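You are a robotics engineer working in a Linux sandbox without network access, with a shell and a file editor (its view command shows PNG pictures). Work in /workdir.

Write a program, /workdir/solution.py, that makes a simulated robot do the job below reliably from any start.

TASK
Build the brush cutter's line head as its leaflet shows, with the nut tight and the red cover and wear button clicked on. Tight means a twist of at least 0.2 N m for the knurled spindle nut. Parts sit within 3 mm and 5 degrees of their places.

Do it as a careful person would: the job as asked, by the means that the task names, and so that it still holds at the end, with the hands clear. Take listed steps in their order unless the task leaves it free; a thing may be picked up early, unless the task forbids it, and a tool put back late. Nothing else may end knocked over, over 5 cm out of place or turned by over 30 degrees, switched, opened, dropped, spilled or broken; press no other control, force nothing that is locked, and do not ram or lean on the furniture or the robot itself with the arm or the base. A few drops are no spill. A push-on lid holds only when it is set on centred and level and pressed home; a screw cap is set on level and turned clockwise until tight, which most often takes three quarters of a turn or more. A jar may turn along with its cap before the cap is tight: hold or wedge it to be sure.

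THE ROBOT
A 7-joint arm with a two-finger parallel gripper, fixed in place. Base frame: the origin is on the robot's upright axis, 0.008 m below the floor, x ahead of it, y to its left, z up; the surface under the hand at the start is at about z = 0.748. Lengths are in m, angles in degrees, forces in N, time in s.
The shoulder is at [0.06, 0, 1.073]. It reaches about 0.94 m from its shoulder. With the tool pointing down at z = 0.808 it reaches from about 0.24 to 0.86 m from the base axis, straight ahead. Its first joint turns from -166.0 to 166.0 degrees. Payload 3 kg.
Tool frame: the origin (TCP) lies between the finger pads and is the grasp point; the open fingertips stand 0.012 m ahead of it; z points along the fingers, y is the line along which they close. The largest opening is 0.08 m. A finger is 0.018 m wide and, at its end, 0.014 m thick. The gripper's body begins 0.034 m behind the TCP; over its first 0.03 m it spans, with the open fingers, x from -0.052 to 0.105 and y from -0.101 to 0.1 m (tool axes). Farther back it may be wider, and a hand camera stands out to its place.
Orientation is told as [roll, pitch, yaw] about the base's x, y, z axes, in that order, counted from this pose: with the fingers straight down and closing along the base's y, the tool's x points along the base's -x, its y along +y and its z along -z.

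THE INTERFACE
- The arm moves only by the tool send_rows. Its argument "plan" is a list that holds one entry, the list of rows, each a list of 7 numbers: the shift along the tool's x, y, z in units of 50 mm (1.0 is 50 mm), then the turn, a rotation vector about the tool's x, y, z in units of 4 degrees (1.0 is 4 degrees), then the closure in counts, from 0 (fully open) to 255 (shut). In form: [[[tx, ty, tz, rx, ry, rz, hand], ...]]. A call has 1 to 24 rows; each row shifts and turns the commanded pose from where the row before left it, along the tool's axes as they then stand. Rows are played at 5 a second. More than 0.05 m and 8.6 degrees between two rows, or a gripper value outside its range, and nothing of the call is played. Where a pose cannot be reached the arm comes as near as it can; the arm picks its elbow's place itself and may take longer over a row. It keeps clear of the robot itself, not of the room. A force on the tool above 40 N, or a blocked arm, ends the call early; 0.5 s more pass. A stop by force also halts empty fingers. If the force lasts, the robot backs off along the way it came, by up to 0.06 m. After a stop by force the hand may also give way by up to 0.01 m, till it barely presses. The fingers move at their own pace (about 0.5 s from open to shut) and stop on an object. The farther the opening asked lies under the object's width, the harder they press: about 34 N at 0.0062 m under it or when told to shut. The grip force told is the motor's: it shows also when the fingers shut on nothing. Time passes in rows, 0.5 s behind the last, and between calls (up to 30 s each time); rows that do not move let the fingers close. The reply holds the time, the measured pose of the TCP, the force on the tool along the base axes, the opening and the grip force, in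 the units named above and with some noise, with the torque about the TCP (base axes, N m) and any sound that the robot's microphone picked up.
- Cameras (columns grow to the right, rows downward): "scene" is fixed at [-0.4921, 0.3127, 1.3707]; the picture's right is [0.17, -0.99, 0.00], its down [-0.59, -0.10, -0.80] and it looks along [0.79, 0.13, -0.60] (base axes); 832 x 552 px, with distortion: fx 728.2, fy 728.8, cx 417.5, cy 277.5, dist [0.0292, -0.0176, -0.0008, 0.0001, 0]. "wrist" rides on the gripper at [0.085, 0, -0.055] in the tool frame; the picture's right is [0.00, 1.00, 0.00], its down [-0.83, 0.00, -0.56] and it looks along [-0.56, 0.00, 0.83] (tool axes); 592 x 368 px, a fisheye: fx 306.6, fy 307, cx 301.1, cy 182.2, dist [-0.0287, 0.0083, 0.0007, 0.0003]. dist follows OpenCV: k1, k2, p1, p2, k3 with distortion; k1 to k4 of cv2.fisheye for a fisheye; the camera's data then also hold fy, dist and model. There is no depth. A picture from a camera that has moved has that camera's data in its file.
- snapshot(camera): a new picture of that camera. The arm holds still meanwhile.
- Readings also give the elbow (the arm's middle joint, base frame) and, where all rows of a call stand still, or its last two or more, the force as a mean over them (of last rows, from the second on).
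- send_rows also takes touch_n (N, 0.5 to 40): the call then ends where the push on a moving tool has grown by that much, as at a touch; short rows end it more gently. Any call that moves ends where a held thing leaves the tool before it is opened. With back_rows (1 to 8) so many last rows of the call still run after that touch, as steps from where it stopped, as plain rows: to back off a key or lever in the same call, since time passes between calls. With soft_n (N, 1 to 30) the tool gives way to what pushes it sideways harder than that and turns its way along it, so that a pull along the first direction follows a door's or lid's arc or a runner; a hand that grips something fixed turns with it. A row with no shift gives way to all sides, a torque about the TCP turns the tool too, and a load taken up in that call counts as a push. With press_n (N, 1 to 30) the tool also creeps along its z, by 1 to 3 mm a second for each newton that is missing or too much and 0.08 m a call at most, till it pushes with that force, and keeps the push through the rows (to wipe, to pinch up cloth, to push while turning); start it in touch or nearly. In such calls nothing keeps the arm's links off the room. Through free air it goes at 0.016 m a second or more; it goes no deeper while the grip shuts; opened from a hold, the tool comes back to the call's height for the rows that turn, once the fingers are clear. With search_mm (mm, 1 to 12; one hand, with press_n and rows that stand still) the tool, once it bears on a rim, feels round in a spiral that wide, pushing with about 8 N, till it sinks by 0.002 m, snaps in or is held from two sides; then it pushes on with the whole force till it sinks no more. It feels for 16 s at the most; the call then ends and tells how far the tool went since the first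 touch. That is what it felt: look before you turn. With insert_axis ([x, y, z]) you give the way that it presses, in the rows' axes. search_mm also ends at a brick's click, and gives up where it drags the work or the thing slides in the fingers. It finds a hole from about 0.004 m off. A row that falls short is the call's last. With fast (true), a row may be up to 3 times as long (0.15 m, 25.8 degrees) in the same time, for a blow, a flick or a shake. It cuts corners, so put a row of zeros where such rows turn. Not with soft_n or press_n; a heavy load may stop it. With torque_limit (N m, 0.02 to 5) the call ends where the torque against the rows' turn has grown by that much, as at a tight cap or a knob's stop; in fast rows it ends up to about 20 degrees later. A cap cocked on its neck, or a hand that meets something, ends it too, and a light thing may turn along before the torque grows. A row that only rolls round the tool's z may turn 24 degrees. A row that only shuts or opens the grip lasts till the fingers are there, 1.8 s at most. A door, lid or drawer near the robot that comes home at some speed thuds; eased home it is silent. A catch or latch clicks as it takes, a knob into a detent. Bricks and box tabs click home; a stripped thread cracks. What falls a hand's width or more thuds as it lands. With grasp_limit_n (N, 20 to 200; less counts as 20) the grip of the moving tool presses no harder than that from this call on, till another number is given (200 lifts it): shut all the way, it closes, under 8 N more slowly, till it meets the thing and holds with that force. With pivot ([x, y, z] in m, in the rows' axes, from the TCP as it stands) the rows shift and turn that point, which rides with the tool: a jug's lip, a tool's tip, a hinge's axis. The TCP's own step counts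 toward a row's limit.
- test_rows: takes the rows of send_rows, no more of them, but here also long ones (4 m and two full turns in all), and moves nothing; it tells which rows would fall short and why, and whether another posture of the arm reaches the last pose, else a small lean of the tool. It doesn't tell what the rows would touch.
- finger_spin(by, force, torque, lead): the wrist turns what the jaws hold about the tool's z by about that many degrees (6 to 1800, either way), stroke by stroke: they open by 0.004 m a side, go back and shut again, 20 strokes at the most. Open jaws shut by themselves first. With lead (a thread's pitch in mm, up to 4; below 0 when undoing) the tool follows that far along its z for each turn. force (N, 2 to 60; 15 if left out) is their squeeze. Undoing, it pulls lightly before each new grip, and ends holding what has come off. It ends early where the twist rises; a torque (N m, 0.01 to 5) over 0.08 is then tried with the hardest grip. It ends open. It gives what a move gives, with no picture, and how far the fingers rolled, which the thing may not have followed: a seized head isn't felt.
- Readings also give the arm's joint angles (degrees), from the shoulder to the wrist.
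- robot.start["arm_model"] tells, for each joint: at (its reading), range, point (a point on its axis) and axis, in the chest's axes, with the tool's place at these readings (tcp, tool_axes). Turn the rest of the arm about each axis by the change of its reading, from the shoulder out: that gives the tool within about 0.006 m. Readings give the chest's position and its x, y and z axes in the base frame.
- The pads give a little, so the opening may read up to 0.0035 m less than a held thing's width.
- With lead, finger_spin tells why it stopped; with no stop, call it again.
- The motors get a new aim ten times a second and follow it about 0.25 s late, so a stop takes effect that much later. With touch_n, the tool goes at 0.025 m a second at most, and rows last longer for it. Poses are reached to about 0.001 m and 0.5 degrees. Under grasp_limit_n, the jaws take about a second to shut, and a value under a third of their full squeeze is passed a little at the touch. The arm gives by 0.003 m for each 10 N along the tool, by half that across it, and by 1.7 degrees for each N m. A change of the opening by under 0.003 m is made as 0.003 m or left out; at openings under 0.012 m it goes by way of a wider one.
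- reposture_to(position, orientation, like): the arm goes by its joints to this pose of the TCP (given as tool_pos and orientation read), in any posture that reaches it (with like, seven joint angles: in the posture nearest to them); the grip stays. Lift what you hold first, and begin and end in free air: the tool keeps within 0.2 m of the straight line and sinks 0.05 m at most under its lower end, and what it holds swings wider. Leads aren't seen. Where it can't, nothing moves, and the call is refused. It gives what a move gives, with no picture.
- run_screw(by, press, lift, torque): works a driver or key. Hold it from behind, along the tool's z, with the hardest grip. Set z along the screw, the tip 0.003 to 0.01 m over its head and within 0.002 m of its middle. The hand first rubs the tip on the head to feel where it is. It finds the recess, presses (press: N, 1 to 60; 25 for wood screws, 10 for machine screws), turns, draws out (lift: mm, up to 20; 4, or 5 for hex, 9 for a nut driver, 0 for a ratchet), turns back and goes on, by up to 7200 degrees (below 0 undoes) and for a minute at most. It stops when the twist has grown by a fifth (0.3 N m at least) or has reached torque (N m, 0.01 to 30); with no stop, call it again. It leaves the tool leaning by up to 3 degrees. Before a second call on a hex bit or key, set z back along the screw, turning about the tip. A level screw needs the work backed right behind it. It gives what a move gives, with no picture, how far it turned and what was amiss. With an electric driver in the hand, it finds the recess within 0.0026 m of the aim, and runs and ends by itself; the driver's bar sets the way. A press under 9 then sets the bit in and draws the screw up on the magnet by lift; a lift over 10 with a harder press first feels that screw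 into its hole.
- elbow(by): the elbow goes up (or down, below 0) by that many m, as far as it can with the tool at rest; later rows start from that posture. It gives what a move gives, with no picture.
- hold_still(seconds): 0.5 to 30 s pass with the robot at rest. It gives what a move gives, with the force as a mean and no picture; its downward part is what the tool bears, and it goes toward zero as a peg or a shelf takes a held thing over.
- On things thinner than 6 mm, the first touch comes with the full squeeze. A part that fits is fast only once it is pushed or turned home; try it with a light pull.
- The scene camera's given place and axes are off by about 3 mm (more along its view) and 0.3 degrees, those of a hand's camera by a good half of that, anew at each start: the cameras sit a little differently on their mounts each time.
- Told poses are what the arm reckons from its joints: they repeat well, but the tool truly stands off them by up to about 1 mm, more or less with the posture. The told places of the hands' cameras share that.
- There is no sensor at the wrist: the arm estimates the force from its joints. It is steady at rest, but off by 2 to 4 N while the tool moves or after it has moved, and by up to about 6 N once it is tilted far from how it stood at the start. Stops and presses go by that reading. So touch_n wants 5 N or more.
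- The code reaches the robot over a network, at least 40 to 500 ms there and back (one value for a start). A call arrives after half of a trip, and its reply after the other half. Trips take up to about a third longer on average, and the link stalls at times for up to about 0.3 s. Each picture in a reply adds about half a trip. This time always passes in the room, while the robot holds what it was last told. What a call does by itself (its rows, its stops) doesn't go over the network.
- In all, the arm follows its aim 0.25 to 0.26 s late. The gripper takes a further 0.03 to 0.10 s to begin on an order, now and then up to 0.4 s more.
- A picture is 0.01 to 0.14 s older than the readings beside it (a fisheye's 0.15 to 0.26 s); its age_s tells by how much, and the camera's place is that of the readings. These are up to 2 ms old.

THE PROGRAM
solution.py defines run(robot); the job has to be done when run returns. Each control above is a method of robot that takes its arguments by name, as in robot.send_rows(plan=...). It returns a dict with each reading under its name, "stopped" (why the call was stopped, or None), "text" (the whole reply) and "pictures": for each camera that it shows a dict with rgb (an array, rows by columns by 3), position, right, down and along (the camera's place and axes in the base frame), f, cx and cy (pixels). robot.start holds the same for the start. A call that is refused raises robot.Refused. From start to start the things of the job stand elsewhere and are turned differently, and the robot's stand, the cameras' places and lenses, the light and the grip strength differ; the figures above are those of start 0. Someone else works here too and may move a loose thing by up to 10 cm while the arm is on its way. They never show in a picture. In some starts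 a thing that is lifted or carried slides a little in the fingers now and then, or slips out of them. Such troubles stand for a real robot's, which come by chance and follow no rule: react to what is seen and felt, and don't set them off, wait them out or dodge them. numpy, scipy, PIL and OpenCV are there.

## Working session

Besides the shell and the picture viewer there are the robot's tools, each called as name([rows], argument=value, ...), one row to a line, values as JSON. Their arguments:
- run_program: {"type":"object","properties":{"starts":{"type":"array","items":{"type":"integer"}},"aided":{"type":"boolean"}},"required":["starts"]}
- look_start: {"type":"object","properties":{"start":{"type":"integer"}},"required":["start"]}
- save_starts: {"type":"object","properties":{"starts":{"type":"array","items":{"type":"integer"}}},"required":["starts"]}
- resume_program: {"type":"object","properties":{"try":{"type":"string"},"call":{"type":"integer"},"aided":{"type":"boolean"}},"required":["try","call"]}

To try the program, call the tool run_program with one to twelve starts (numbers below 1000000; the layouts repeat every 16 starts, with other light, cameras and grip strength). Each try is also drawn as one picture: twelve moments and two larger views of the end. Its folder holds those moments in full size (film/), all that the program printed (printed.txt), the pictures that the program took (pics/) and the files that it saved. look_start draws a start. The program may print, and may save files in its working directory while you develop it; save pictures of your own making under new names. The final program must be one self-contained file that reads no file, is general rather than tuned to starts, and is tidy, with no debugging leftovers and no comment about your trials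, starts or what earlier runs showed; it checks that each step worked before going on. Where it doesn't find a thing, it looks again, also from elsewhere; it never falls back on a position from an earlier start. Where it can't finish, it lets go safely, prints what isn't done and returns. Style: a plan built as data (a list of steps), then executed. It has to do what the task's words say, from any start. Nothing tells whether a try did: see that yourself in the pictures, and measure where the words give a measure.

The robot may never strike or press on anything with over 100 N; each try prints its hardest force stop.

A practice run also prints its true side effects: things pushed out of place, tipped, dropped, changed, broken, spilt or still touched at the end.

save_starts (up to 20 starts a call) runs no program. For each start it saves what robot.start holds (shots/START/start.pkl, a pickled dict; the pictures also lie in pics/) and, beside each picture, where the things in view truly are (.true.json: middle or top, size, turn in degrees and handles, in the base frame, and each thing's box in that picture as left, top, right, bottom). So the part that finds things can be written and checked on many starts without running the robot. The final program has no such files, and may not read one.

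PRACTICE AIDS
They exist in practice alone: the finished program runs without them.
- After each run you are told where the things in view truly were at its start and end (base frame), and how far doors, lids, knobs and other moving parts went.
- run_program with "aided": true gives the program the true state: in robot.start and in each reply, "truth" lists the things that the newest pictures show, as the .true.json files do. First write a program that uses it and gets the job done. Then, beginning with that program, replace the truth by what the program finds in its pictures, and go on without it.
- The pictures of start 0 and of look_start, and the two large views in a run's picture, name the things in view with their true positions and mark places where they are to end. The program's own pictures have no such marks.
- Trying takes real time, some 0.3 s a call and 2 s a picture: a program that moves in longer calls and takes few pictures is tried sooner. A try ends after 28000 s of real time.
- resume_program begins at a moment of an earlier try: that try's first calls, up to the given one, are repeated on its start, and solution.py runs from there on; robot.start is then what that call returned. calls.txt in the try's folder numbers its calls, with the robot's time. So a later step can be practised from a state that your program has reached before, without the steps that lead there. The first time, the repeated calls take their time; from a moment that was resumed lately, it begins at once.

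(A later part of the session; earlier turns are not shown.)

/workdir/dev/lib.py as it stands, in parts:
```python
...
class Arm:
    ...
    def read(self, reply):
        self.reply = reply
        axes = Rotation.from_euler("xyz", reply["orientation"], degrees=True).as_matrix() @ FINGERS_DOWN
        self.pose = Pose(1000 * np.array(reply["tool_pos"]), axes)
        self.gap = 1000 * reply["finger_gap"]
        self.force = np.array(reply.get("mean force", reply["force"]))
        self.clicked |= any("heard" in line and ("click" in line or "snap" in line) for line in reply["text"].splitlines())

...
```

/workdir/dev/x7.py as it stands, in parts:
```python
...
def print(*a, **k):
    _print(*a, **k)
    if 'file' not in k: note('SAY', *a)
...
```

```bash
cd /workdir && grep -B9 -A5 'passed its limit' runs/035_start109/log.txt | cut -c1-250; cat > dev/t28.py <<'E'
import glob,re,numpy as np,sys
np.set_printoptions(precision=2,suppress=True,linewidth=200)
A=[]
for r in sorted(sum((glob.glob('/workdir/runs/%s*'%b) for b in sys.argv[1:]),[])):
    L=open(r+'/log.txt').read().split('\n')
    for i,l in enumerate(L):
        if l.startswith('  twist'):
            T=np.array([float(re.search(r'Tz (\S+)',x)[1]) for x in L[i-35:i]]); g=re.search(r' g (\S+ \S+)',L[i-1])[1]; b=T[2:12].mean(); A.append(T-b)
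            print(r[-12:],l,'grip',g,'base %.2f'%b,'thirds',np.array([T[13:17].mean(),T[17:23].mean(),T[23:29].mean(),T[29:].mean()])-b,'plateau %.2f'%(T[17:].mean()-b))
print(np.mean(A,0))
E
python3 dev/t28.py 021 025 030 035
```

```text
#100 219s  plan=13 [230.8, 380.1, 916.7] [0.0, -0.3, 66.1] F [1.0, 0.5, 0.2] Tz -0.05 g 20.2 0
#101 pic 37
  UNKNOWN spool housing [ 116. -169.   18.] tilt 0 pic 37
#102 test_rows every row is in reach
TAKE spool housing [ 117. -169.    0.] tilt 0 lean 0 twist -10 w 4 cost 6
#103 227s  plan=8 [372.6, 378.1, 830.7] [0.0, -0.1, 40.6] F [-0.7, -1.1, -0.3] Tz -0.02 g 20.2 0
#104 pic 38
#105 228s  plan=2 [370.9, 377.8, 803.9] [0.0, 0.2, 39.6] F [-0.9, -1.3, -0.3] Tz 0.14 g 20.2 0
#106 231s  plan=10 touch_n=8 [370.4, 378.5, 775.6] [0.0, 0.2, 39.7] F [0.0, -0.8, 0.9] Tz -0.1 g 20.2 0
#107 232s  plan=1 [371.1, 378.2, 776.0] [0.1, 0.1, 39.6] F [-0.5, -1.3, 0.7] Tz 0.0 g 4.2 1 stopped in row 1: the force on the tool passed its limit at 40 N
#108 pic 39
  bias 39 0.60 [ 0.37 -0.53 -0.06  0.    0.12 -0.  ] true [ 0.3 -0.6 -0.1] 0
#109 234s  plan=5 [370.9, 378.7, 820.6] [0.0, 0.1, 39.6] F [-0.3, -1.2, -0.4] Tz 0.03 g 3.9 30
#110 236s  plan=5 [279.3, 431.2, 820.5] [-0.1, -0.1, 44.3] F [-0.1, -1.1, -0.5] Tz 0.0 g 3.9 30
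#111 239s  plan=11 [259.8, 551.3, 871.3] [-0.1, -0.1, 44.4] F [-0.1, 1.4, -0.3] Tz -0.02 g 3.9 30
s/021_start1   twist 0.37 grip 25.0 39 base -0.07 thirds [0.37 0.17 0.22 0.25] plateau 0.21
/021_start10   twist 0.42 grip 25.1 36 base 0.01 thirds [0.35 0.14 0.2  0.28] plateau 0.21
/021_start14   twist 0.28 grip 24.6 32 base -0.03 thirds [0.01 0.23 0.17 0.16] plateau 0.19
/021_start15   twist 0.38 grip 25.3 31 base -0.04 thirds [0.38 0.26 0.09 0.28] plateau 0.21
s/021_start2   twist 0.37 grip 24.8 42 base 0.20 thirds [0.14 0.11 0.32 0.16] plateau 0.20
/021_start27   twist 0.37 grip 24.5 39 base -0.05 thirds [0.1  0.28 0.32 0.11] plateau 0.24
s/021_start3   twist 0.49 grip 24.9 41 base 0.04 thirds [0.26 0.2  0.45 0.26] plateau 0.30
s/021_start6   twist 0.30 grip 25.1 32 base 0.08 thirds [0.21 0.07 0.26 0.13] plateau 0.15
025_start100   twist 0.24 grip 7.4 39 base -0.07 thirds [0.17 0.19 0.23 0.15] plateau 0.19
030_start100   twist 0.37 grip 25.0 39 base -0.07 thirds [0.37 0.18 0.08 0.2 ] plateau 0.16
030_start101   twist 0.29 grip 25.2 35 base -0.01 thirds [0.27 0.12 0.04 0.26] plateau 0.14
030_start102   twist 0.43 grip 25.1 40 base -0.05 thirds [0.43 0.31 0.11 0.29] plateau 0.24
030_start103   twist 0.49 grip 25.0 45 base 0.11 thirds [0.49 0.2  0.17 0.34] plateau 0.24
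030_start104   twist 0.37 grip 25.1 40 base 0.11 thirds [0.35 0.15 0.15 0.31] plateau 0.20
030_start105   twist 0.43 grip 24.8 34 base -0.07 thirds [0.26 0.15 0.4  0.1 ] plateau 0.22
030_start106   twist 0.40 grip 24.9 37 base 0.04 thirds [0.35 0.19 0.19 0.37] plateau 0.25
030_start107   twist 0.42 grip 24.5 36 base -0.01 thirds [0.06 0.27 0.3  0.09] plateau 0.22
035_start101   twist 0.40 grip 24.9 35 base 0.01 thirds [0.4  0.14 0.09 0.24] plateau 0.16
035_start104   twist 0.41 grip 25.1 40 base 0.08 thirds [0.4  0.25 0.17 0.34] plateau 0.25
035_start109   twist 0.16 grip 24.6 30 base 0.07 thirds [0.05 0.11 0.07 0.1 ] plateau 0.09
035_start109   twist 0.27 grip 24.6 30 base -0.02 thirds [0.17 0.23 0.25 0.18] plateau 0.22
035_start110   twist 0.53 grip 24.7 40 base -0.11 thirds [0.21 0.48 0.24 0.35] plateau 0.36
035_start111   twist 0.36 grip 25.0 37 base -0.03 thirds [0.23 0.12 0.32 0.2 ] plateau 0.22
035_start112   twist 0.38 grip 24.4 32 base 0.21 thirds [-0.01  0.33  0.16  0.03] plateau 0.17
035_start126   twist 0.33 grip 24.8 34 base -0.12 thirds [0.09 0.29 0.06 0.15] plateau 0.17
[ 0.    0.   -0.02  0.    0.01 -0.01 -0.01  0.01  0.    0.    0.01 -0.    0.02  0.25  0.26  0.24  0.22  0.21  0.21  0.22  0.22  0.18  0.19  0.17  0.16  0.18  0.22  0.22  0.25  0.24  0.22  0.2   0.21
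  0.21  0.2 ]
```

```bash
cd /workdir && cat > dev/t29.py <<'E'
import glob,re,numpy as np,sys
for r in sorted(sum((glob.glob('/workdir/runs/%s'%b) for b in sys.argv[1:]),[])):
    L=open(r+'/log.txt').read().split('\n')
    for i,l in enumerate(L):
        if l.startswith('  twist'):
            T=np.array([float(re.search(r'Tz (\S+)',x)[1]) for x in L[i-35:i]]); g=[re.search(r' g (\S+)',x)[1][1:] for x in L[i-23:i]]; b=T[2:12].mean()
            print(r[-12:],' '.join('%3.0f'%(100*t) for t in T[12:]-b),'| sd0 %.2f'%T[2:12].std()); print(' '*12,*g)
E
python3 dev/t29.py 035_start109 035_start126 030_start101 021_start14 021_start6 030_start103; sed -n '/TAKE spindle nut/,/twist 0.16/p' runs/035_start109/log.txt | grep -E 'over|slip|plan=(8|9|10|11) .* g 2[45]' | cut -c1-150
```

```text
/021_start14  -5   9   2  -1  -6   5  18  35  26  23  28  23  23  29  13  13   3   2   9   5  19  27  36 | sd0 0.06
             5.2 5.0 5.0 4.8 4.8 4.6 4.6 4.8 4.8 5.0 5.0 5.2 5.2 5.2 5.2 5.2 5.0 5.0 4.8 4.8 4.6 4.6 4.6
s/021_start6  14  35  29  -2  23  16   7  13  -3   2   6  23  23  30  38  28  17   9  13  23  15  15   6 | sd0 0.07
             5.0 5.0 5.1 5.2 5.2 5.1 5.1 5.0 5.0 4.8 4.7 4.7 4.6 4.7 4.7 4.8 5.0 5.1 5.1 5.2 5.2 5.1 5.1
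030_start101 -14  13  32  43  22  21   9  14  22   6   1  -5  -8 -17  -7  27  32  33  23   3  32  34  31 | sd0 0.09
             4.6 4.6 4.6 4.9 4.9 4.9 5.2 5.2 5.2 5.2 5.2 4.9 4.9 4.6 4.6 4.6 4.6 4.6 4.6 4.9 4.9 5.2 5.2
030_start103   6  57  46  47  49  38  23  25  20   9   7 -10 -12  17  28  32  47  47  46  38  39  24  13 | sd0 0.04
             4.5 4.7 4.7 4.8 4.8 5.0 5.0 5.0 5.0 4.8 4.8 4.7 4.7 4.5 4.5 4.5 4.5 4.7 4.8 4.8 5.0 5.0 5.0
035_start109  -3   8  -1   2  11  15   1   8  21   9  11   5  20  12   1  -6   9  -9   3   5  18  23  19 | sd0 0.08
             4.9 4.9 4.9 4.6 4.6 4.6 4.6 4.9 4.9 4.9 5.2 5.2 5.2 5.2 5.2 5.2 4.9 4.9 4.6 4.6 4.6 4.6 4.6
035_start109   4  29  23  -1  16  18  22  20  23  21  31  29  24  22  30  23  21   4   4  12  31  24  33 | sd0 0.06
             5.2 4.9 4.9 4.6 4.6 4.6 4.6 4.6 4.9 4.9 5.2 5.2 5.2 5.2 5.2 5.2 4.9 4.9 4.9 4.6 4.6 4.6 4.6
035_start126  -6   0  12  12  10  27  40  30  33  28  13  20  10   7   8  -6  -6 -12   1   8  32  38  25 | sd0 0.03
             4.9 4.6 4.6 4.6 4.6 4.6 4.6 4.8 4.9 5.1 5.1 5.1 5.1 5.1 5.1 4.9 4.6 4.6 4.6 4.6 4.6 4.6 4.8
  slip 45 0.40 [ 0.03 -0.05 -0.29  0.    0.06  0.  ] true [-1.   0.4 -0.4] 0
  over 7.3 [ 0.07 -0.32]
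#134 278s  plan=8 [227.0, 584.6, 842.2] [0.2, 0.2, -25.8] F [-1.0, -2.8, 1.2] Tz 0.02 g 24.9 30
#139 287s  plan=11 [226.5, 584.7, 840.7] [0.0, 0.0, -25.9] F [-1.8, 0.6, -0.2] Tz 0.03 g 24.9 30
#144 297s  plan=11 [226.6, 584.9, 839.9] [0.2, -0.2, -25.8] F [0.1, -1.1, -1.4] Tz -0.01 g 24.9 30
#149 307s  plan=10 [226.8, 584.7, 839.3] [0.0, -0.1, -26.0] F [0.5, 0.5, -2.4] Tz -0.04 g 24.6 30
#154 317s  plan=10 [226.8, 584.7, 838.4] [0.0, -0.1, -25.8] F [-0.9, -0.2, -2.8] Tz -0.09 g 24.6 30
#159 326s  plan=11 [227.4, 584.4, 837.2] [0.1, 0.0, -26.2] F [-0.1, 3.4, 0.6] Tz -0.13 g 24.6 29
#164 336s  plan=10 [226.7, 584.8, 836.6] [0.1, 0.1, -26.0] F [0.0, 0.0, -2.5] Tz 0.01 g 24.6 30
#169 346s  plan=11 [227.2, 584.5, 835.6] [0.0, 0.1, -26.3] F [0.1, 3.4, 0.5] Tz -0.07 g 24.6 30
#174 355s  plan=11 [227.0, 584.4, 835.0] [0.0, -0.1, -25.8] F [-0.8, -0.5, -1.1] Tz 0.04 g 24.6 30
#179 365s  plan=11 [227.2, 584.6, 834.8] [-0.1, 0.0, -26.2] F [-1.3, 0.2, -0.5] Tz -0.19 g 24.9 30
```

```bash
cd /workdir && wc -l src/*.py && cat src/70_hand.py
```

```text
   90 src/00_head.py
  129 src/10_shapes.py
   83 src/15_dims.py
  196 src/20_vision.py
  133 src/30_find.py
  183 src/40_arm.py
   89 src/50_room.py
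  180 src/60_job.py
  290 src/70_hand.py
  255 src/80_fit.py
 1628 total
# ---------------------------------------------------------------- taking and carrying

HOVER = 55.0
CARRYING_HEIGHT = 44.0
MOST_STRAIN = 12.0
LEANS = (0, -12, 12, -22, 22, -30, 30, -38, 38, -48)
FARTHEST_LEANS = (33, -48)


@dataclass
class Grasp:
    """A tool pose in which the fingers, coming down with that opening, shut on something that wide.

    `askew` is the angle by which the pads miss being parallel to the faces that they meet.
    """
    tool: Pose
    width: float
    lean: float = 0.0
    askew: float = 0.0
    opening: float = WIDEST
    cost: float = np.inf


def grasps(part, pose, lean, rise=0.0, from_foot=None, yaw_step=10):
    """The ways to shut the fingers on the part as it lies, with the tool at that lean and that much higher than usual.

    A tipped part is taken at its middle, or else that far from its foot.
    """
    shape, a = part.shape, np.radians(abs(lean))
    over_tips = FINGERTIP * np.cos(a) + 9 * np.sin(a) + rise
    if not pose.tipped and shape is HOUSING:
        return [Grasp(pose @ Pose.upright((0, 0, 0), side + by) @ Pose((0, 47.2, part.tips + over_tips), tool_axes(yaw, lean)), part.width, lean)
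                for side in (0, 180) for by in range(-45, 46, 15) for yaw in (0, 180)]
    if not pose.tipped:
        frame, corners = pose @ Pose(UP * (part.tips + over_tips)), shape is EYELET
    else:
        point = pose.apply((from_foot or shape.height / 2) * UP)
        point[2] = max(point[2] + 3, shape.lowest(pose) + 1.5 + over_tips)
        frame, corners = Pose.upright(point, heading(pose.R[:, 2])), pose.tilt < 165
    outline, options = frame.local(pose.apply(shape.rims)), []
    for yaw in range(0, 360, yaw_step):
        axes = tool_axes(yaw, lean)
        width = np.ptp(outline @ axes[:, 1]) if corners or pose.tipped else part.width
        options.append(Grasp(frame @ Pose(R=axes), width, lean, corners * abs(wrap(yaw, 90))))
    return options


def righted(pose, grasp):
    """The part's axes once the tool that holds it has swung over from its one farthest lean to the other."""
    return turn(grasp.tool.R[:, 1] * (2 * grasp.lean - sum(FARTHEST_LEANS))) @ pose.R


def squared(pose, tool):
    """The pose of a standing part with flat sides once the pads have turned it parallel to themselves."""
    return Pose(pose.p, turn(UP * wrap(heading(tool.R[:, 1]) - pose.yaw, 90)) @ pose.R)


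def settled(part, pose):
    """How a part comes to rest when it is let go in that pose."""
    shape, axes = part.shape, pose.R
    tilt = min((Pose(R=turn(lie)).tilt for lie in (STANDING, *part.lies)), key=lambda tilt: abs(tilt - pose.tilt))
    hinge = unit(np.cross(UP, axes[:, 2]))
    return shape.resting(np.array([*shape.middle(pose)[:2], shape.lowest(pose)]), turn(hinge * (tilt - pose.tilt)) @ axes)


def ranked(options):
    """The options that are possible at all, the cheapest first."""
    return sorted((option for option in options if np.isfinite(option.cost)), key=lambda option: option.cost)


def least_cost(options):
    return options[0].cost if options else np.inf


@dataclass
class Hold:
    """A part in the fingers, with its pose in the tool's frame and the offset at which the camera sees it there."""
    part: Part
    pose: Pose
    bias: np.ndarray


class Handler(Scout):
    """Picks parts up, keeps track of how they sit in the fingers, and puts them down."""

    def __init__(self, robot):
        super().__init__(robot)
        self.hold = None
        self.failed_grasps = []

    def rated(self, grasp, without=None, plays=(16, 10, 6)):
        """The grasp with its best opening and its cost, which is infinite where the hand cannot come down to it."""
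        arm, tool, options = self.arm, grasp.tool, [replace(grasp, cost=np.inf)]
        way = [tool, tool.shifted(20 * UP), self.within_reach(tool.shifted(HOVER * UP))]
        if all(arm.reaches(pose, MOST_STRAIN) for pose in way):
            failures = sum(length(tool.p - other.p) < 15 and length(tool.R - other.R) < 0.6 for other in self.failed_grasps)
            effort = abs(arm.twist(tool)) / 10 + 3 * arm.strain(tool) + abs(grasp.lean) + 2 * grasp.askew + 60 * failures
            for play in plays:
                opening = min(grasp.width + play, WIDEST)
                room = self.room_along(way, hand_points(opening), without)
                cost = effort + 2 * max(0, 15 - room) + 8 * max(0, 5 - room) + 1.2 * (plays[0] - play)
                options.append(replace(grasp, opening=opening, cost=cost if room > 2 and failures < 2 else np.inf))
                if room > 15 or room < -4:
                    break
        return min(options, key=lambda option: option.cost)

    def seatings(self, part, held, seat):
        """Tool poses, at hovering height over the seat, from which the part held that way can go down on it."""
        tools = [seat.shifted(HOVER * UP) @ Pose.upright((0, 0, 0), yaw) @ held.inverse() for yaw in range(0, 360, 180 if part.shape.keyed else 10)]
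        return ranked(self.rated(Grasp(tool, part.width), part, plays=(6,)) for tool in tools)

    def useful_grasps(self, part, pose, seat):
        """Grasps with which a standing part can be fitted, or a tipped one can be turned toward upright."""
        if pose.tipped:
            return ranked(self.rated(grasp, part) for lean in FARTHEST_LEANS for grasp in grasps(part, pose, lean, from_foot=17.5)
                          if not grasp.askew and Pose(R=righted(pose, grasp)).tilt < max(pose.tilt - 60, 25))
        options = ranked(self.rated(grasp, part) for grasp in grasps(part, pose, 0) if abs(grasp.width - part.width) < 1 and pose.tilt < 3)
        for grasp in options if part.shape.keyed else ():
            grasp.cost += 2 * least_cost(self.seatings(part, grasp.tool.inverse() @ pose, seat))
        return ranked(options)

    def first_in_reach(self, options):
        return next((grasp for grasp in options[:12] if self.arm.can_follow(grasp.tool.shifted(20 * UP), grasp.tool)), None)

    def any_grasp(self, part, pose):
        for options in ((grasp for lean in LEANS for grasp in grasps(part, pose, lean)),
                        (grasp for lean in LEANS for grasp in grasps(part, pose, lean, rise=4)),
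                        self.stretched_grasps(part, pose)):
            grasp = self.first_in_reach(ranked(self.rated(grasp, part) for grasp in options))
            if grasp:
                return grasp
        raise Trouble("the fingers cannot get at it")

    def stretched_grasps(self, part, pose):
        """Grasps at the arm's full stretch, in which only the pads' front edges get at the part."""
        for lean in range(-30, -44, -2):
            for grasp in grasps(part, pose, lean, rise=max(1.5 - part.tips, -2.5), yaw_step=4):
                back = -unit(grasp.tool.R[:, 2] * (1, 1, 0))
                tools = (grasp.tool.shifted(short * back) for short in np.arange(0, 10 + grasp.width / 5, 0.5))
                yield from (replace(grasp, tool=tool) for tool in islice(filter(self.arm.reaches, tools), 1))

    def fetch(self, part, seat):
        """Takes the part as its fitting needs; if it cannot be taken so, it is first moved or stood up."""
        for _ in range(8):
            pose = self.locate(part)
            grasp = not pose.tipped and self.first_in_reach(self.useful_grasps(part, pose, seat))
            if not grasp:
                self.lay_ready(part, seat)
            elif self.take(part, grasp):
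                return
        raise Trouble("it could not be taken the right way")

    def lay_ready(self, part, seat):
        """Moves the part to a free spot; a tipped one is turned toward upright on the way, if it can be."""
        pose = self.bench.loose[part]
        righting = pose.tipped and self.first_in_reach(self.useful_grasps(part, pose, seat))
        if self.take(part, righting or self.any_grasp(part, pose)):
            self.put_down(righted(pose, righting) if righting else settled(part, pose).R, seat)

    def take(self, part, grasp):
        """Shuts the fingers on the part. Returns False if a look shows that the grasp has to be planned anew."""
        arm, bench, shape = self.arm, self.bench, part.shape
        planned = bench.loose[part]
        arm.opening = grasp.opening
        self.failed_grasps.append(grasp.tool)
        self.travel(self.within_reach(grasp.tool.shifted(HOVER * UP)))
        self.failed_grasps.pop()
        turns = range(-30, 31, 6) if planned.tipped else range(-90, 90, 6)
        score, pose = fit_near(shape, planned, [self.snapshot(bench.screens(part))], grid(8, 0.5), ON_BENCH, turns)
        bench.loose[part], bench.last_seen[part] = pose, planned.p
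        if part.margin(score, pose) < 0:
            del bench.loose[part]
            return False
        if length(pose.p - planned.p) > 4 or length(turn_of(pose.R @ planned.R.T)) > 10:
            return False
        tool = pose @ planned.inverse() @ grasp.tool
        clear = pose.apply(shape.rims)[:, 2].max() + FINGERTIP + 8 - tool.p[2]
        self.failed_grasps.append(tool)
        if arm.move(tool.shifted(clear * UP)):
            arm.feel(-clear * UP, force=8, step=3)
        if length(arm.pose.p - tool.p) > 2.5:
            raise Trouble("the fingers did not get round it")
        arm.open_to(0)
        if abs(arm.gap - grasp.width) > (11 if pose.tipped or grasp.askew else 2.5) or arm.gap < 2:
            raise Trouble("the fingers did not get hold of it")
        del bench.loose[part]
        held = arm.pose.inverse() @ (squared(pose, arm.pose) if grasp.askew and not pose.tipped else pose)
        if shape is not HOUSING:
            held.p[1] -= shape.middle(held)[1]
        self.hold, self.load = Hold(part, held, np.zeros(6)), held.apply(shape.rims[::4])
        score, self.hold.bias = self.slip_in(self.snapshot(bench.screens()))
        if shape is EYELET and not pose.tipped and part.margin(score, pose) < 0:
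            self.let_go(grasp.opening, HOVER)
            return False
        self.failed_grasps.clear()
        return True

    def slip_in(self, view):
        """How well the picture shows the held part, and how far from where it should be, as a nudge in the tool's axes."""
        tool, held, shape = self.arm.pose, self.hold.pose, self.hold.part.shape
        pose = sweep(shape, [tool @ held], [view], stacked(grid(0.7, 0.35), np.arange(-12, 2, 0.3)), 1.0)[1]
        pose = refine(shape, pose, [view], (0.1, 1, 3, FIXED, 0.3, FIXED), tool.R)
        seen = tool.inverse() @ pose
        return match(shape, pose, [view]), np.r_[seen.p - held.p, turn_of(seen.R @ held.R.T)] - self.hold.bias

    def check_hold(self):
        """Looks whether the part has slid in the fingers, and allows for it."""
        slip = self.slip_in(self.snapshot())[1]
        if abs(slip[2]) > 1.2:
            self.hold.pose = self.hold.pose.nudged(slip)

    def clearest_bend(self, start, end, radius):
        """The place by way of which a thing gets from start to end with the least beneath it."""
        bends = np.vstack([self.bench.inner_places(), (start + end) / 2])
        tracks = np.concatenate([np.linspace(start, bends, 25), np.linspace(bends, end, 25)])
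        tracks[..., 2] = self.bench.level + 3
        room = self.bench.distances(tracks.reshape(-1, 3)).reshape(tracks.shape[:2]) - radius
        strides = np.linalg.norm(np.diff(tracks, axis=0), axis=2)
        return bends[(strides * (1 + 5 * np.clip(1 - room[1:] / 25, 0, 1.5))).sum(axis=0).argmin()]

    def carry(self, target):
        """Takes the held part to the target: low over the free bench at first, and up only near the gear head."""
        arm, bench, held, shape = self.arm, self.bench, self.hold.pose, self.hold.part.shape
        body = np.vstack([hand_points(arm.gap), self.load])
        first, last = (tool.shifted(UP * (bench.level + CARRYING_HEIGHT - shape.lowest(tool @ held))) for tool in (arm.aim, target))
        start, end = (shape.middle(tool @ held) for tool in (first, last))
        bend = last.shifted((self.clearest_bend(start, end, shape.radius) - end) * (1, 1, 0))
        wanted = min(4, self.room_along([first], body) - 1)

        def is_clear(tool):
            off_spindle = length((shape.middle(tool @ held) - bench.head.p)[:2]) - shape.radius
            return arm.reaches(tool, MOST_STRAIN) and self.room_along([tool], body) > wanted and (off_spindle > 65 or length(end - bench.head.p) > 100)

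        if first.p[2] > arm.aim.p[2] and wanted > 0:
            arm.move(self.within_reach(first), step=12)
            if arm.play(list(takewhile(is_clear, arm.way([bend, last], 22)))):
                raise Trouble("the arm met something on its way")
        self.travel(target)

    def free_spots(self, part):
        """Places in easy reach and away from the gear head where there is room to put the part down; the best first."""
        bench, spots = self.bench, self.bench.inner_places()
        spots = spots[np.linalg.norm(spots - bench.head.p, axis=1) > 165]
        room = bench.distances(spots + 3 * UP) - part.shape.radius
        reach = np.linalg.norm((spots - self.arm.shoulder)[:, :2], axis=1)
        cost = 3 * np.maximum(45 - room, 0) + np.maximum(np.abs(reach - 570) - 110, 0) + np.linalg.norm(spots - self.arm.pose.p, axis=1) / 20
        return [spots[i] for i in np.argsort(cost)[:60] if room[i] > 8]

    def put_down(self, axes, seat=None):
        """Puts the held part on a free spot, tilted as the axes say; with a seat, so that it can be taken usefully."""
        arm, part = self.arm, self.hold.part
        shape, to_tool = part.shape, self.hold.pose.inverse()
        for spot in self.free_spots(part):
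            poses = [shape.resting(spot, turn(UP * yaw) @ axes) for yaw in range(0, 360, 20)]
            options = ranked(self.rated(Grasp(pose @ to_tool, arm.gap)) for pose in poses)
            for option in options if seat and (shape is EYELET or axes[2, 2] < 0.8) else ():
                option.cost += least_cost(self.useful_grasps(part, settled(part, option.tool @ self.hold.pose), seat))
            release = self.first_in_reach(ranked(options))
            if release:
                break
        else:
            raise Trouble("there is no room to put it down")
        pose = release.tool @ self.hold.pose
        self.carry(release.tool.shifted(CARRYING_HEIGHT * UP))
        self.lower_to(release.tool)
        self.let_go(release.opening, 30)
        self.bench.loose[part] = settled(part, pose)

    def lower_to(self, tool):
        """Lowers the held part until it meets the bench, which it should with the tool in about that pose."""
        arm = self.arm
        for force in (6, 8, 10):
            if not arm.feel(min(tool.p[2] + 14 - arm.aim.p[2], 0) * UP, force, step=4):
                arm.feel((tool.p[2] - 5 - arm.aim.p[2]) * UP, force - 1, step=1)
            if arm.pose.p[2] < tool.p[2] + 8:
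                return
        self.failed_grasps.append(tool)
        raise Trouble("the hand is held up over the bench")

    def forget_hold(self):
        if self.hold:
            self.bench.last_seen[self.hold.part] = self.hold.part.shape.middle(self.arm.pose @ self.hold.pose)
        self.hold, self.load = None, NO_POINTS

    def let_go(self, opening, rise):
        self.forget_hold()
        self.arm.open_to(opening)
        self.arm.move(self.within_reach(self.arm.aim.shifted(rise * UP)), step=15)
```

```bash
cd /workdir && cat src/00_head.py src/15_dims.py src/60_job.py
```

```text
"""Builds the brush cutter's line head on its gear head, in the leaflet's order.

Lengths are in mm and angles in degrees; the robot's metres are converted at the interface.
"""
from dataclasses import dataclass, replace
from itertools import islice, takewhile

import cv2
import numpy as np
from scipy import ndimage
from scipy.spatial import KDTree
from scipy.spatial.transform import Rotation

UP = np.array([0.0, 0.0, 1.0])
NO_POINTS = np.zeros((0, 3))


class Trouble(Exception):
    """A step did not go as it should."""


def turn(vector):
    """Rotation matrix of a rotation vector given in degrees."""
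    return cv2.Rodrigues(np.radians(np.asarray(vector, float)))[0]


def turn_of(matrix):
    """Rotation vector, in degrees, of a rotation matrix."""
    return Rotation.from_matrix(matrix).as_rotvec(degrees=True)


def wrap(angle, period=360.0):
    return (angle + period / 2) % period - period / 2


def heading(vector):
    return float(np.degrees(np.arctan2(vector[1], vector[0])))


def length(vector):
    return float(np.linalg.norm(vector))


def unit(vector):
    return vector / max(length(vector), 1e-9)


class Pose:
    """A rigid placement: rotation R and position p."""

    def __init__(self, p=(0, 0, 0), R=None):
        self.p = np.array(p, float)
        self.R = np.eye(3) if R is None else np.array(R, float)

    @staticmethod
    def upright(p, yaw=0.0):
        return Pose(p, turn(UP * yaw))

    def __matmul__(self, other):
        return Pose(self.apply(other.p), self.R @ other.R)

    def apply(self, points):
        return np.asarray(points, float) @ self.R.T + self.p

    def local(self, points):
        return (np.asarray(points, float) - self.p) @ self.R

    def inverse(self):
        return Pose(-self.p @ self.R, self.R.T)

    def shifted(self, shift):
        return Pose(self.p + shift, self.R)

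    def nudged(self, step):
        """Shifted by step[:3] and turned about its own origin by step[3:], both in the outer axes."""
        return Pose(self.p + step[:3], turn(step[3:]) @ self.R)

    @property
    def yaw(self):
        return heading(self.R[:, 0])

    @property
    def tilt(self):
        return float(np.degrees(np.arccos(np.clip(self.R[2, 2], -1, 1))))

    @property
    def tipped(self):
        return self.tilt > 30


GEAR_HEAD = Shape(
    [Prism(0, 6, hx=55.8, hy=69.6, y=29, edges="top foot"),
     Prism(6, 41, hx=25.1, hy=11, y=82, edges="top"),
     Prism(6, 46, hx=19, hy=36, y=36, edges=""),
     Prism(6, 44, r=24.6, edges="side"),
     Prism(44, 50, r=19.9, edges="top"),
     Prism(50, 53, r=10.1, edges="top"),
     Prism(53, 69, r=6.8, hy=5),
     Prism(69, 80.4, r=3.8, edges="top side")]
    + [Prism(6, 10.8, r=4.6, x=x, y=y, edges="top") for x in (-45, 45) for y in (-30.3, 87.5)],
    keyed=True)
LEAFLET = Shape([Prism(-2, 0, hx=210, hy=149, y=149, edges="top")], spacing=8, keyed=True)
LEAFLET_SLOPE = Pose(R=turn((60, 0, 0)))
CUP = Shape([Prism(0, 11.6, r=28.9), hole(2.2, 11.6, r=26.2, edges="top"), hole(0, 2.2, r=12, edges="top")])
PLATE = Shape([Prism(0, 11.4, r=21.9), hole(0, 11.4, r=7.4, hy=5.4, edges="top")], spacing=1.0, keyed=True)
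HOUSING = Shape(
    [Prism(0, 36, r=48.8, hx=45.8), hole(3.8, 36, r=45.6, hx=42.7), hole(0, 3.8, r=7.5, hy=5.6)]
    + [hole(16.5, 36, hx=1.6, hy=6.2, x=x, edges="top foot side") for x in (-44.25, 44.25)],
    keyed=True)
NUT = Shape([Prism(0, 15.6, r=12.5), Prism(15.6, 20.8, r=7.3)], spacing=1.2)
EYELET = Shape(
    [Prism(0, 18.4, hx=2.6, hy=5.5, edges="top foot")] + [Prism(0, 18.4, hx=1.2, hy=8.4, x=x) for x in (-3.7, 3.7)],
    spacing=1.0, keyed=True, marks=[bore_mark(x, 9.5, 2.7) for x in (-4.9, 4.9)])
COILS = Shape([Prism(0, 20.2, r=10.5), hole(0, 20.2, r=8.5)], spacing=1.2,
              marks=[Prism(0, 20.2, r=10.5).outline(z, 1.2) for z in range(2, 19, 2)])
SPRING = Shape([Prism(0, 1, r=9.5, edges=""), Prism(1, 20.2, r=10.5), hole(0, 20.2, r=8.5, edges="top")], spacing=1.2,
               when_tipped=COILS)
SPOOL = Shape([Prism(0, 2.2, r=32.1), Prism(2.2, 25.5, r=29.5), Prism(25.5, 27.8, r=32.1), Prism(27.8, 37.5, r=18),
               hole(0, 37.5, r=13.8, edges="top")])
KNOB = Shape([Prism(0, 2.7, r=25), Prism(2.7, 26.3, r=21.4), Prism(26.3, 28, r=21.4, taper=1.7, edges="top"),
              hole(21.5, 28, r=9.3)])
COVER = Shape([Prism(0, 5.3, r=42, edges=""), Prism(5.3, 7.7, r=50), Prism(7.7, 19.6, r=26.1),
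               hole(0, 19.6, r=22.2, edges="top")])
BUTTON_CAP = [Prism(6, 11.5, r=17), Prism(11.5, 15, r=17, taper=3.5, edges="top")]
BUTTON = Shape([Prism(0, 6, r=8.5, edges=""), *BUTTON_CAP], spacing=1.2,
               when_tipped=Shape([Prism(0, 6, r=8.5), *BUTTON_CAP], spacing=1.2))
SPINDLE_TOP = 81.0

# Colours against the bench top, as the lowest and highest lightness, warmth and greenness.
STEEL = ((-0.8, -0.4, -0.15), (0.9, 0.12, 0.08))
WHITE = ((-0.1, -0.4, -0.15), (0.9, 0.1, 0.08))
BLACK = ((-2.5, -0.6, -0.2), (-0.3, -0.05, 0.05))
BRASS = ((-1.0, 0.25, 0.03), (0.6, 1.3, 0.4))
YELLOW = ((-0.8, 0.5, 0.12), (0.4, 2.5, 1.0))
RED = ((-1.0, 0.3, -1.5), (0.2, 2.0, -0.3))

STANDING, ON_SIDE, ON_END, UPSIDE_DOWN = (0, 0, 0), (0, 90, 0), (90, 0, 0), (0, 180, 0)


@dataclass(frozen=True, eq=False)
class Part:
    """A loose part. The fingers take it where it is `width` wide, with their tips `tips` above its foot.

    `lies` lists, as rotation vectors, how it may lie after a fall. `least_match` tells how well it has to
    match the pictures to count as seen: standing, and tipped over.
    """
    name: str
    shape: Shape
    colour: tuple
    width: float
    tips: float
    lies: tuple
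    least_match: tuple = (0.45, 0.4)

    def margin(self, score, pose):
        return score - self.least_match[pose.tipped]


GRASS_CUP = Part("grass cup", CUP, STEEL, 57, 2, (UPSIDE_DOWN, ON_SIDE))
DRIVE_PLATE = Part("drive plate", PLATE, BRASS, 43.5, 5, (ON_SIDE,), (0.55, 0.45))
SPOOL_HOUSING = Part("spool housing", HOUSING, BLACK, 4, 16, (ON_END,))
SPINDLE_NUT = Part("spindle nut", NUT, BLACK, 25, 6, (UPSIDE_DOWN, ON_SIDE, (0, 135, 0)))
FIRST_EYELET = Part("first eyelet", EYELET, STEEL, 10, 4, (ON_SIDE, ON_END), (0.38, 0.33))
SECOND_EYELET = Part("second eyelet", EYELET, STEEL, 10, 4, (ON_SIDE, ON_END), (0.38, 0.33))
BUMP_SPRING = Part("bump spring", SPRING, STEEL, 21.5, 5, (ON_SIDE,), (0.38, 0.25))
LINE_SPOOL = Part("line spool", SPOOL, WHITE, 35.5, 29.5, (UPSIDE_DOWN, ON_SIDE))
BUMP_KNOB = Part("bump knob", KNOB, YELLOW, 42.5, 10, (UPSIDE_DOWN, (0, 99, 0)))
SPOOL_COVER = Part("spool cover", COVER, RED, 53, 9.3, (UPSIDE_DOWN,))
WEAR_BUTTON = Part("wear button", BUTTON, STEEL, 33, 4, (UPSIDE_DOWN, ON_SIDE))
PLAINEST_FIRST = (SPOOL_COVER, SPOOL_HOUSING, LINE_SPOOL, BUMP_KNOB, DRIVE_PLATE, GRASS_CUP, SPINDLE_NUT,
                  WEAR_BUTTON, BUMP_SPRING, FIRST_EYELET, SECOND_EYELET)


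# ---------------------------------------------------------------- getting about and looking

NOMINAL_LEVEL = 745.0
FARTHEST_REACH = 920.0
SURVEY_POINTS = ((-230, 130), (-230, -110), (0, -130), (220, -130), (220, 60), (0, 80))


class Scout:
    """The arm and its cameras at the bench."""

    def __init__(self, robot):
        self.robot, self.arm, self.bench = robot, Arm(robot), Bench()
        self.mount = np.zeros(6)
        self.load = NO_POINTS

    def snapshot(self, screens=()):
        picture = self.robot.snapshot(camera="wrist")["pictures"]["wrist"]
        return View(picture, self.mount, [(fingers(self.arm.gap), self.arm.pose), *screens])

    def room_along(self, poses, body, without=None):
        return self.bench.room(self.arm.outline(poses, body), without)

    def travel(self, target):
        """Goes up, across and down to the target, by the shortest of a few ways that keep clear of everything."""
        arm, bench, start = self.arm, self.bench, self.arm.aim
        body = np.vstack([hand_points(max(arm.gap, arm.opening)), self.load])
        wanted = min(15, self.room_along([start, target], body) - 1)
        backs = [np.zeros(3)] + [-distance * bench.head.R[:, 1] for distance in (80, 160)]
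        ways = []
        for rise in (0, 30, 60, 100, 160, 240):
            height = max(start.p[2], target.p[2]) + rise
            over = [pose.shifted(UP * (height - pose.p[2])) for pose in (start, target)]
            for back in backs:
                detour = [pose.shifted(back) for pose in over if bench.head.local(pose.p)[1] > 20 and back.any()]
                stations = [start] + [self.within_reach(pose) for pose in (over[0], *detour, over[1])] + [target]
                legs = [(a, b) for a, b in zip(stations, stations[1:]) if length(a.p - b.p) + length(a.R - b.R) > 1e-3]
                room = self.room_along([start] + [p for a, b in legs for p in arm.between(a, b, 12)], body)
                ways.append((max(wanted - room, 0), sum(length(a.p - b.p) for a, b in legs), [b for _, b in legs]))
            if min(way[0] for way in ways) == 0:
                break
        lack, _, stations = min(ways, key=lambda way: way[:2])
        if lack > 10:
            raise Trouble("there is no clear way for the hand")
        return arm.move(*stations, target, step=30 if len(self.load) else 45)

    def within_reach(self, pose):
        """The pose, drawn in toward the shoulder as far as it has to be."""
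        inward = turn(UP * self.arm.outward(pose.p)) @ (-2, 0, 0)
        for _ in range(150):
            if self.arm.spare_reach(pose) > 4:
                break
            pose = pose.shifted(inward)
        return pose

    def look_at(self, point, distance, yaw=0.0, screens=(), wanted=NO_POINTS):
        """A wrist picture of the point from about that distance, facing as nearly by yaw off outward as there is room for.

        If possible, the screens hide none of the wanted points.
        """
        arm = self.arm
        body, options = hand_points(max(arm.gap, arm.opening)), []
        for farther in (0, 40, 100):
            for lean in (0, 12, 24):
                for aside in range(-180, 180, 15):
                    axes = tool_axes(arm.outward(point) + yaw + aside, lean)
                    ideal = Pose(point - axes @ (CAMERA_AT + (distance + farther) * CAMERA_ALONG), axes)
                    pose = self.within_reach(ideal)
                    hidden = (~unscreened(wanted, pose.apply(CAMERA_AT), screens)).sum() if len(wanted) else 0
                    options.append((abs(aside) + 3 * lean + 2 * farther + 2 * length(pose.p - ideal.p) + 25 * hidden, pose))
        for _, pose in sorted(options, key=lambda option: option[0]):
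            if arm.reaches(pose) and self.room_along([pose], body) > 15:
                self.travel(pose)
                return self.snapshot(screens)
        raise Trouble("there is no room to take a look")

    def sight_gear_head(self):
        """Finds the gear head and the leaflet roughly, from afar."""
        for view in self.distant_views():
            score, head = find_gear_head(view, NOMINAL_LEVEL)
            if score > 0.35:
                self.bench.head, self.bench.leaflet = head, find_leaflet([view], head)[1]
                return
        raise Trouble("the gear head is not in sight")

    def distant_views(self):
        """The scene camera's pictures, then the wrist camera's from along an arc at the starting height."""
        yield View(self.robot.start["pictures"]["scene"])
        yield self.snapshot()
        first = self.arm.outward(self.arm.pose.p)
        for yaw in np.clip(first + np.array([0, -35, -70, -35, 0, 35, 70]), -150, 150):
            place = self.arm.shoulder + turn(UP * yaw) @ (420, 0, 0)
            self.arm.move(Pose([*place[:2], self.arm.aim.p[2]], tool_axes(yaw)))
            yield self.snapshot()
            yield View(self.robot.snapshot(camera="scene")["pictures"]["scene"])

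    def measure_gear_head(self):
        """Looks at the spindle from four sides and touches its top; this also calibrates the wrist camera."""
        arm, bench = self.arm, self.bench
        view = self.look_at(bench.head.apply((0, 20, 30)), 260)
        guesses = [bench.head.nudged(np.r_[UP * dz, UP * yaw]) for dz in range(-24, 25, 4) for yaw in (-3, 0, 3)]
        head = refine(GEAR_HEAD, sweep(GEAR_HEAD, guesses, [view], grid(45, 2), 1.3)[1], [view], LEVEL)
        if match(GEAR_HEAD, head, [view]) < 0.35:
            raise Trouble("the gear head is not where it seemed to be")
        bench.leaflet, bench.head = bench.leaflet.shifted(head.p - bench.head.p), head
        views = [view] + [self.look_at(head.apply(UP * 60), 145, yaw) for yaw in (180, 90, -90, 0)]
        head, mount = calibrate(views, head, self.mount, 10, (14, 12, 10, 8, 6, 4, 3, 2, 2))
        outward = arm.outward(head.p)
        arm.opening = 0
        arm.move(Pose(head.apply(UP * (SPINDLE_TOP + FINGERTIP + 14)), tool_axes(outward)))
        if not arm.feel(-24 * UP, step=1):
            raise Trouble("the spindle's top was not felt")
        rise = arm.pose.p[2] - FINGERTIP - SPINDLE_TOP - head.p[2]
        head = head.shifted(rise * UP)
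        mount[:3] += rise * UP @ view.told.R
        arm.move(arm.aim.shifted(10 * UP))
        arm.open_to(WIDEST)
        for yaw in (-90, 0, 180, 90):
            arm.move(Pose(head.apply(UP * SPINDLE_TOP), tool_axes(outward + yaw)))
            views.append(self.snapshot())
        head, mount = calibrate(views, head, mount, FIXED, (6, 4, 3, 2, 2, 2))
        if min(match(GEAR_HEAD, head, [view]) for view in views) < 0.3:
            raise Trouble("the views of the gear head do not agree")
        bench.head, self.mount = head, mount

    def chart_bench(self):
        """Looks over the whole work area."""
        bench = self.bench
        views = [self.look_at(bench.head.apply((x, y, 0)), 290, screens=bench.screens()) for x, y in SURVEY_POINTS]
        return Chart(views, bench.head, *WORK_AREA)

    def chart_around(self, point):
        """Looks over the bench round a point, from three sides."""
        place = np.array([*point[:2], self.bench.level])
        views = [self.look_at(place, 270, yaw, self.bench.screens()) for yaw in (-70, 70, 0)]
        return Chart(views, Pose(place), (-170, -170), (170, 170))

    def survey(self):
        """Finds the parts on the bench, with a second round if one is missing, and whatever else stands there."""
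        bench = self.bench
        bench.forget_loose()
        for _ in range(2):
            chart = self.chart_bench()
            bench.leaflet = find_leaflet([View(view.picture, self.mount, view.screens[:2]) for view in chart.views], bench.head)[1]
            found = [self.identify(part, chart, [STANDING]) for part in PLAINEST_FIRST if part not in bench.fitted | bench.loose]
            if all(found):
                break
        bench.note_clutter(chart.crowded())

    def identify(self, part, chart, lies):
        """Picks the part out on the chart, with a closer look where there is doubt. Returns whether it is there."""
        bench, best = self.bench, (0.0, None)
        fits = [(score, pose) for score, pose in find_part(part, lies, chart, bench.known_distances)
                if bench.in_work_area(pose.p) and length((pose.p - self.arm.shoulder)[:2]) < FARTHEST_REACH]
        for score, pose in fits[:6]:
            if score < 0.55 or pose.tipped or part.shape is EYELET:
                score, pose = self.examine(part, part.shape.middle(pose))
            best = max(best, (part.margin(score, pose), pose), key=lambda fit: fit[0])
            if best[0] > 0.03:
                break
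        if best[1]:
            bench.note_part(part, best[1])
        return part in bench.loose

    def examine(self, part, point):
        """How the part, standing or tipped, would best fit what lies at the point, seen closely from two sides."""
        shape, place = part.shape, np.array([*point[:2], self.bench.level])
        views = [self.look_at(point, 130 + shape.radius, yaw, self.bench.screens(), place + 3 * UP + grid(10, 5)) for yaw in (-40, 40)]
        poses = [fit_resting(shape, lie, place, views, 10) for lie in (STANDING, *part.lies)]
        return max(((strict_match(shape, pose, views), pose) for pose in poses), key=lambda fit: fit[0])

    def locate(self, part):
        """The part's pose. If that is not known, it is sought round its last known place, then all over the bench."""
        bench, lies = self.bench, [STANDING, *part.lies]
        if part not in bench.loose and part in bench.last_seen:
            self.identify(part, self.chart_around(bench.last_seen[part]), lies)
        if part not in bench.loose and not self.identify(part, self.chart_bench(), lies):
            raise Trouble("it is nowhere to be seen")
        return bench.loose[part]
```

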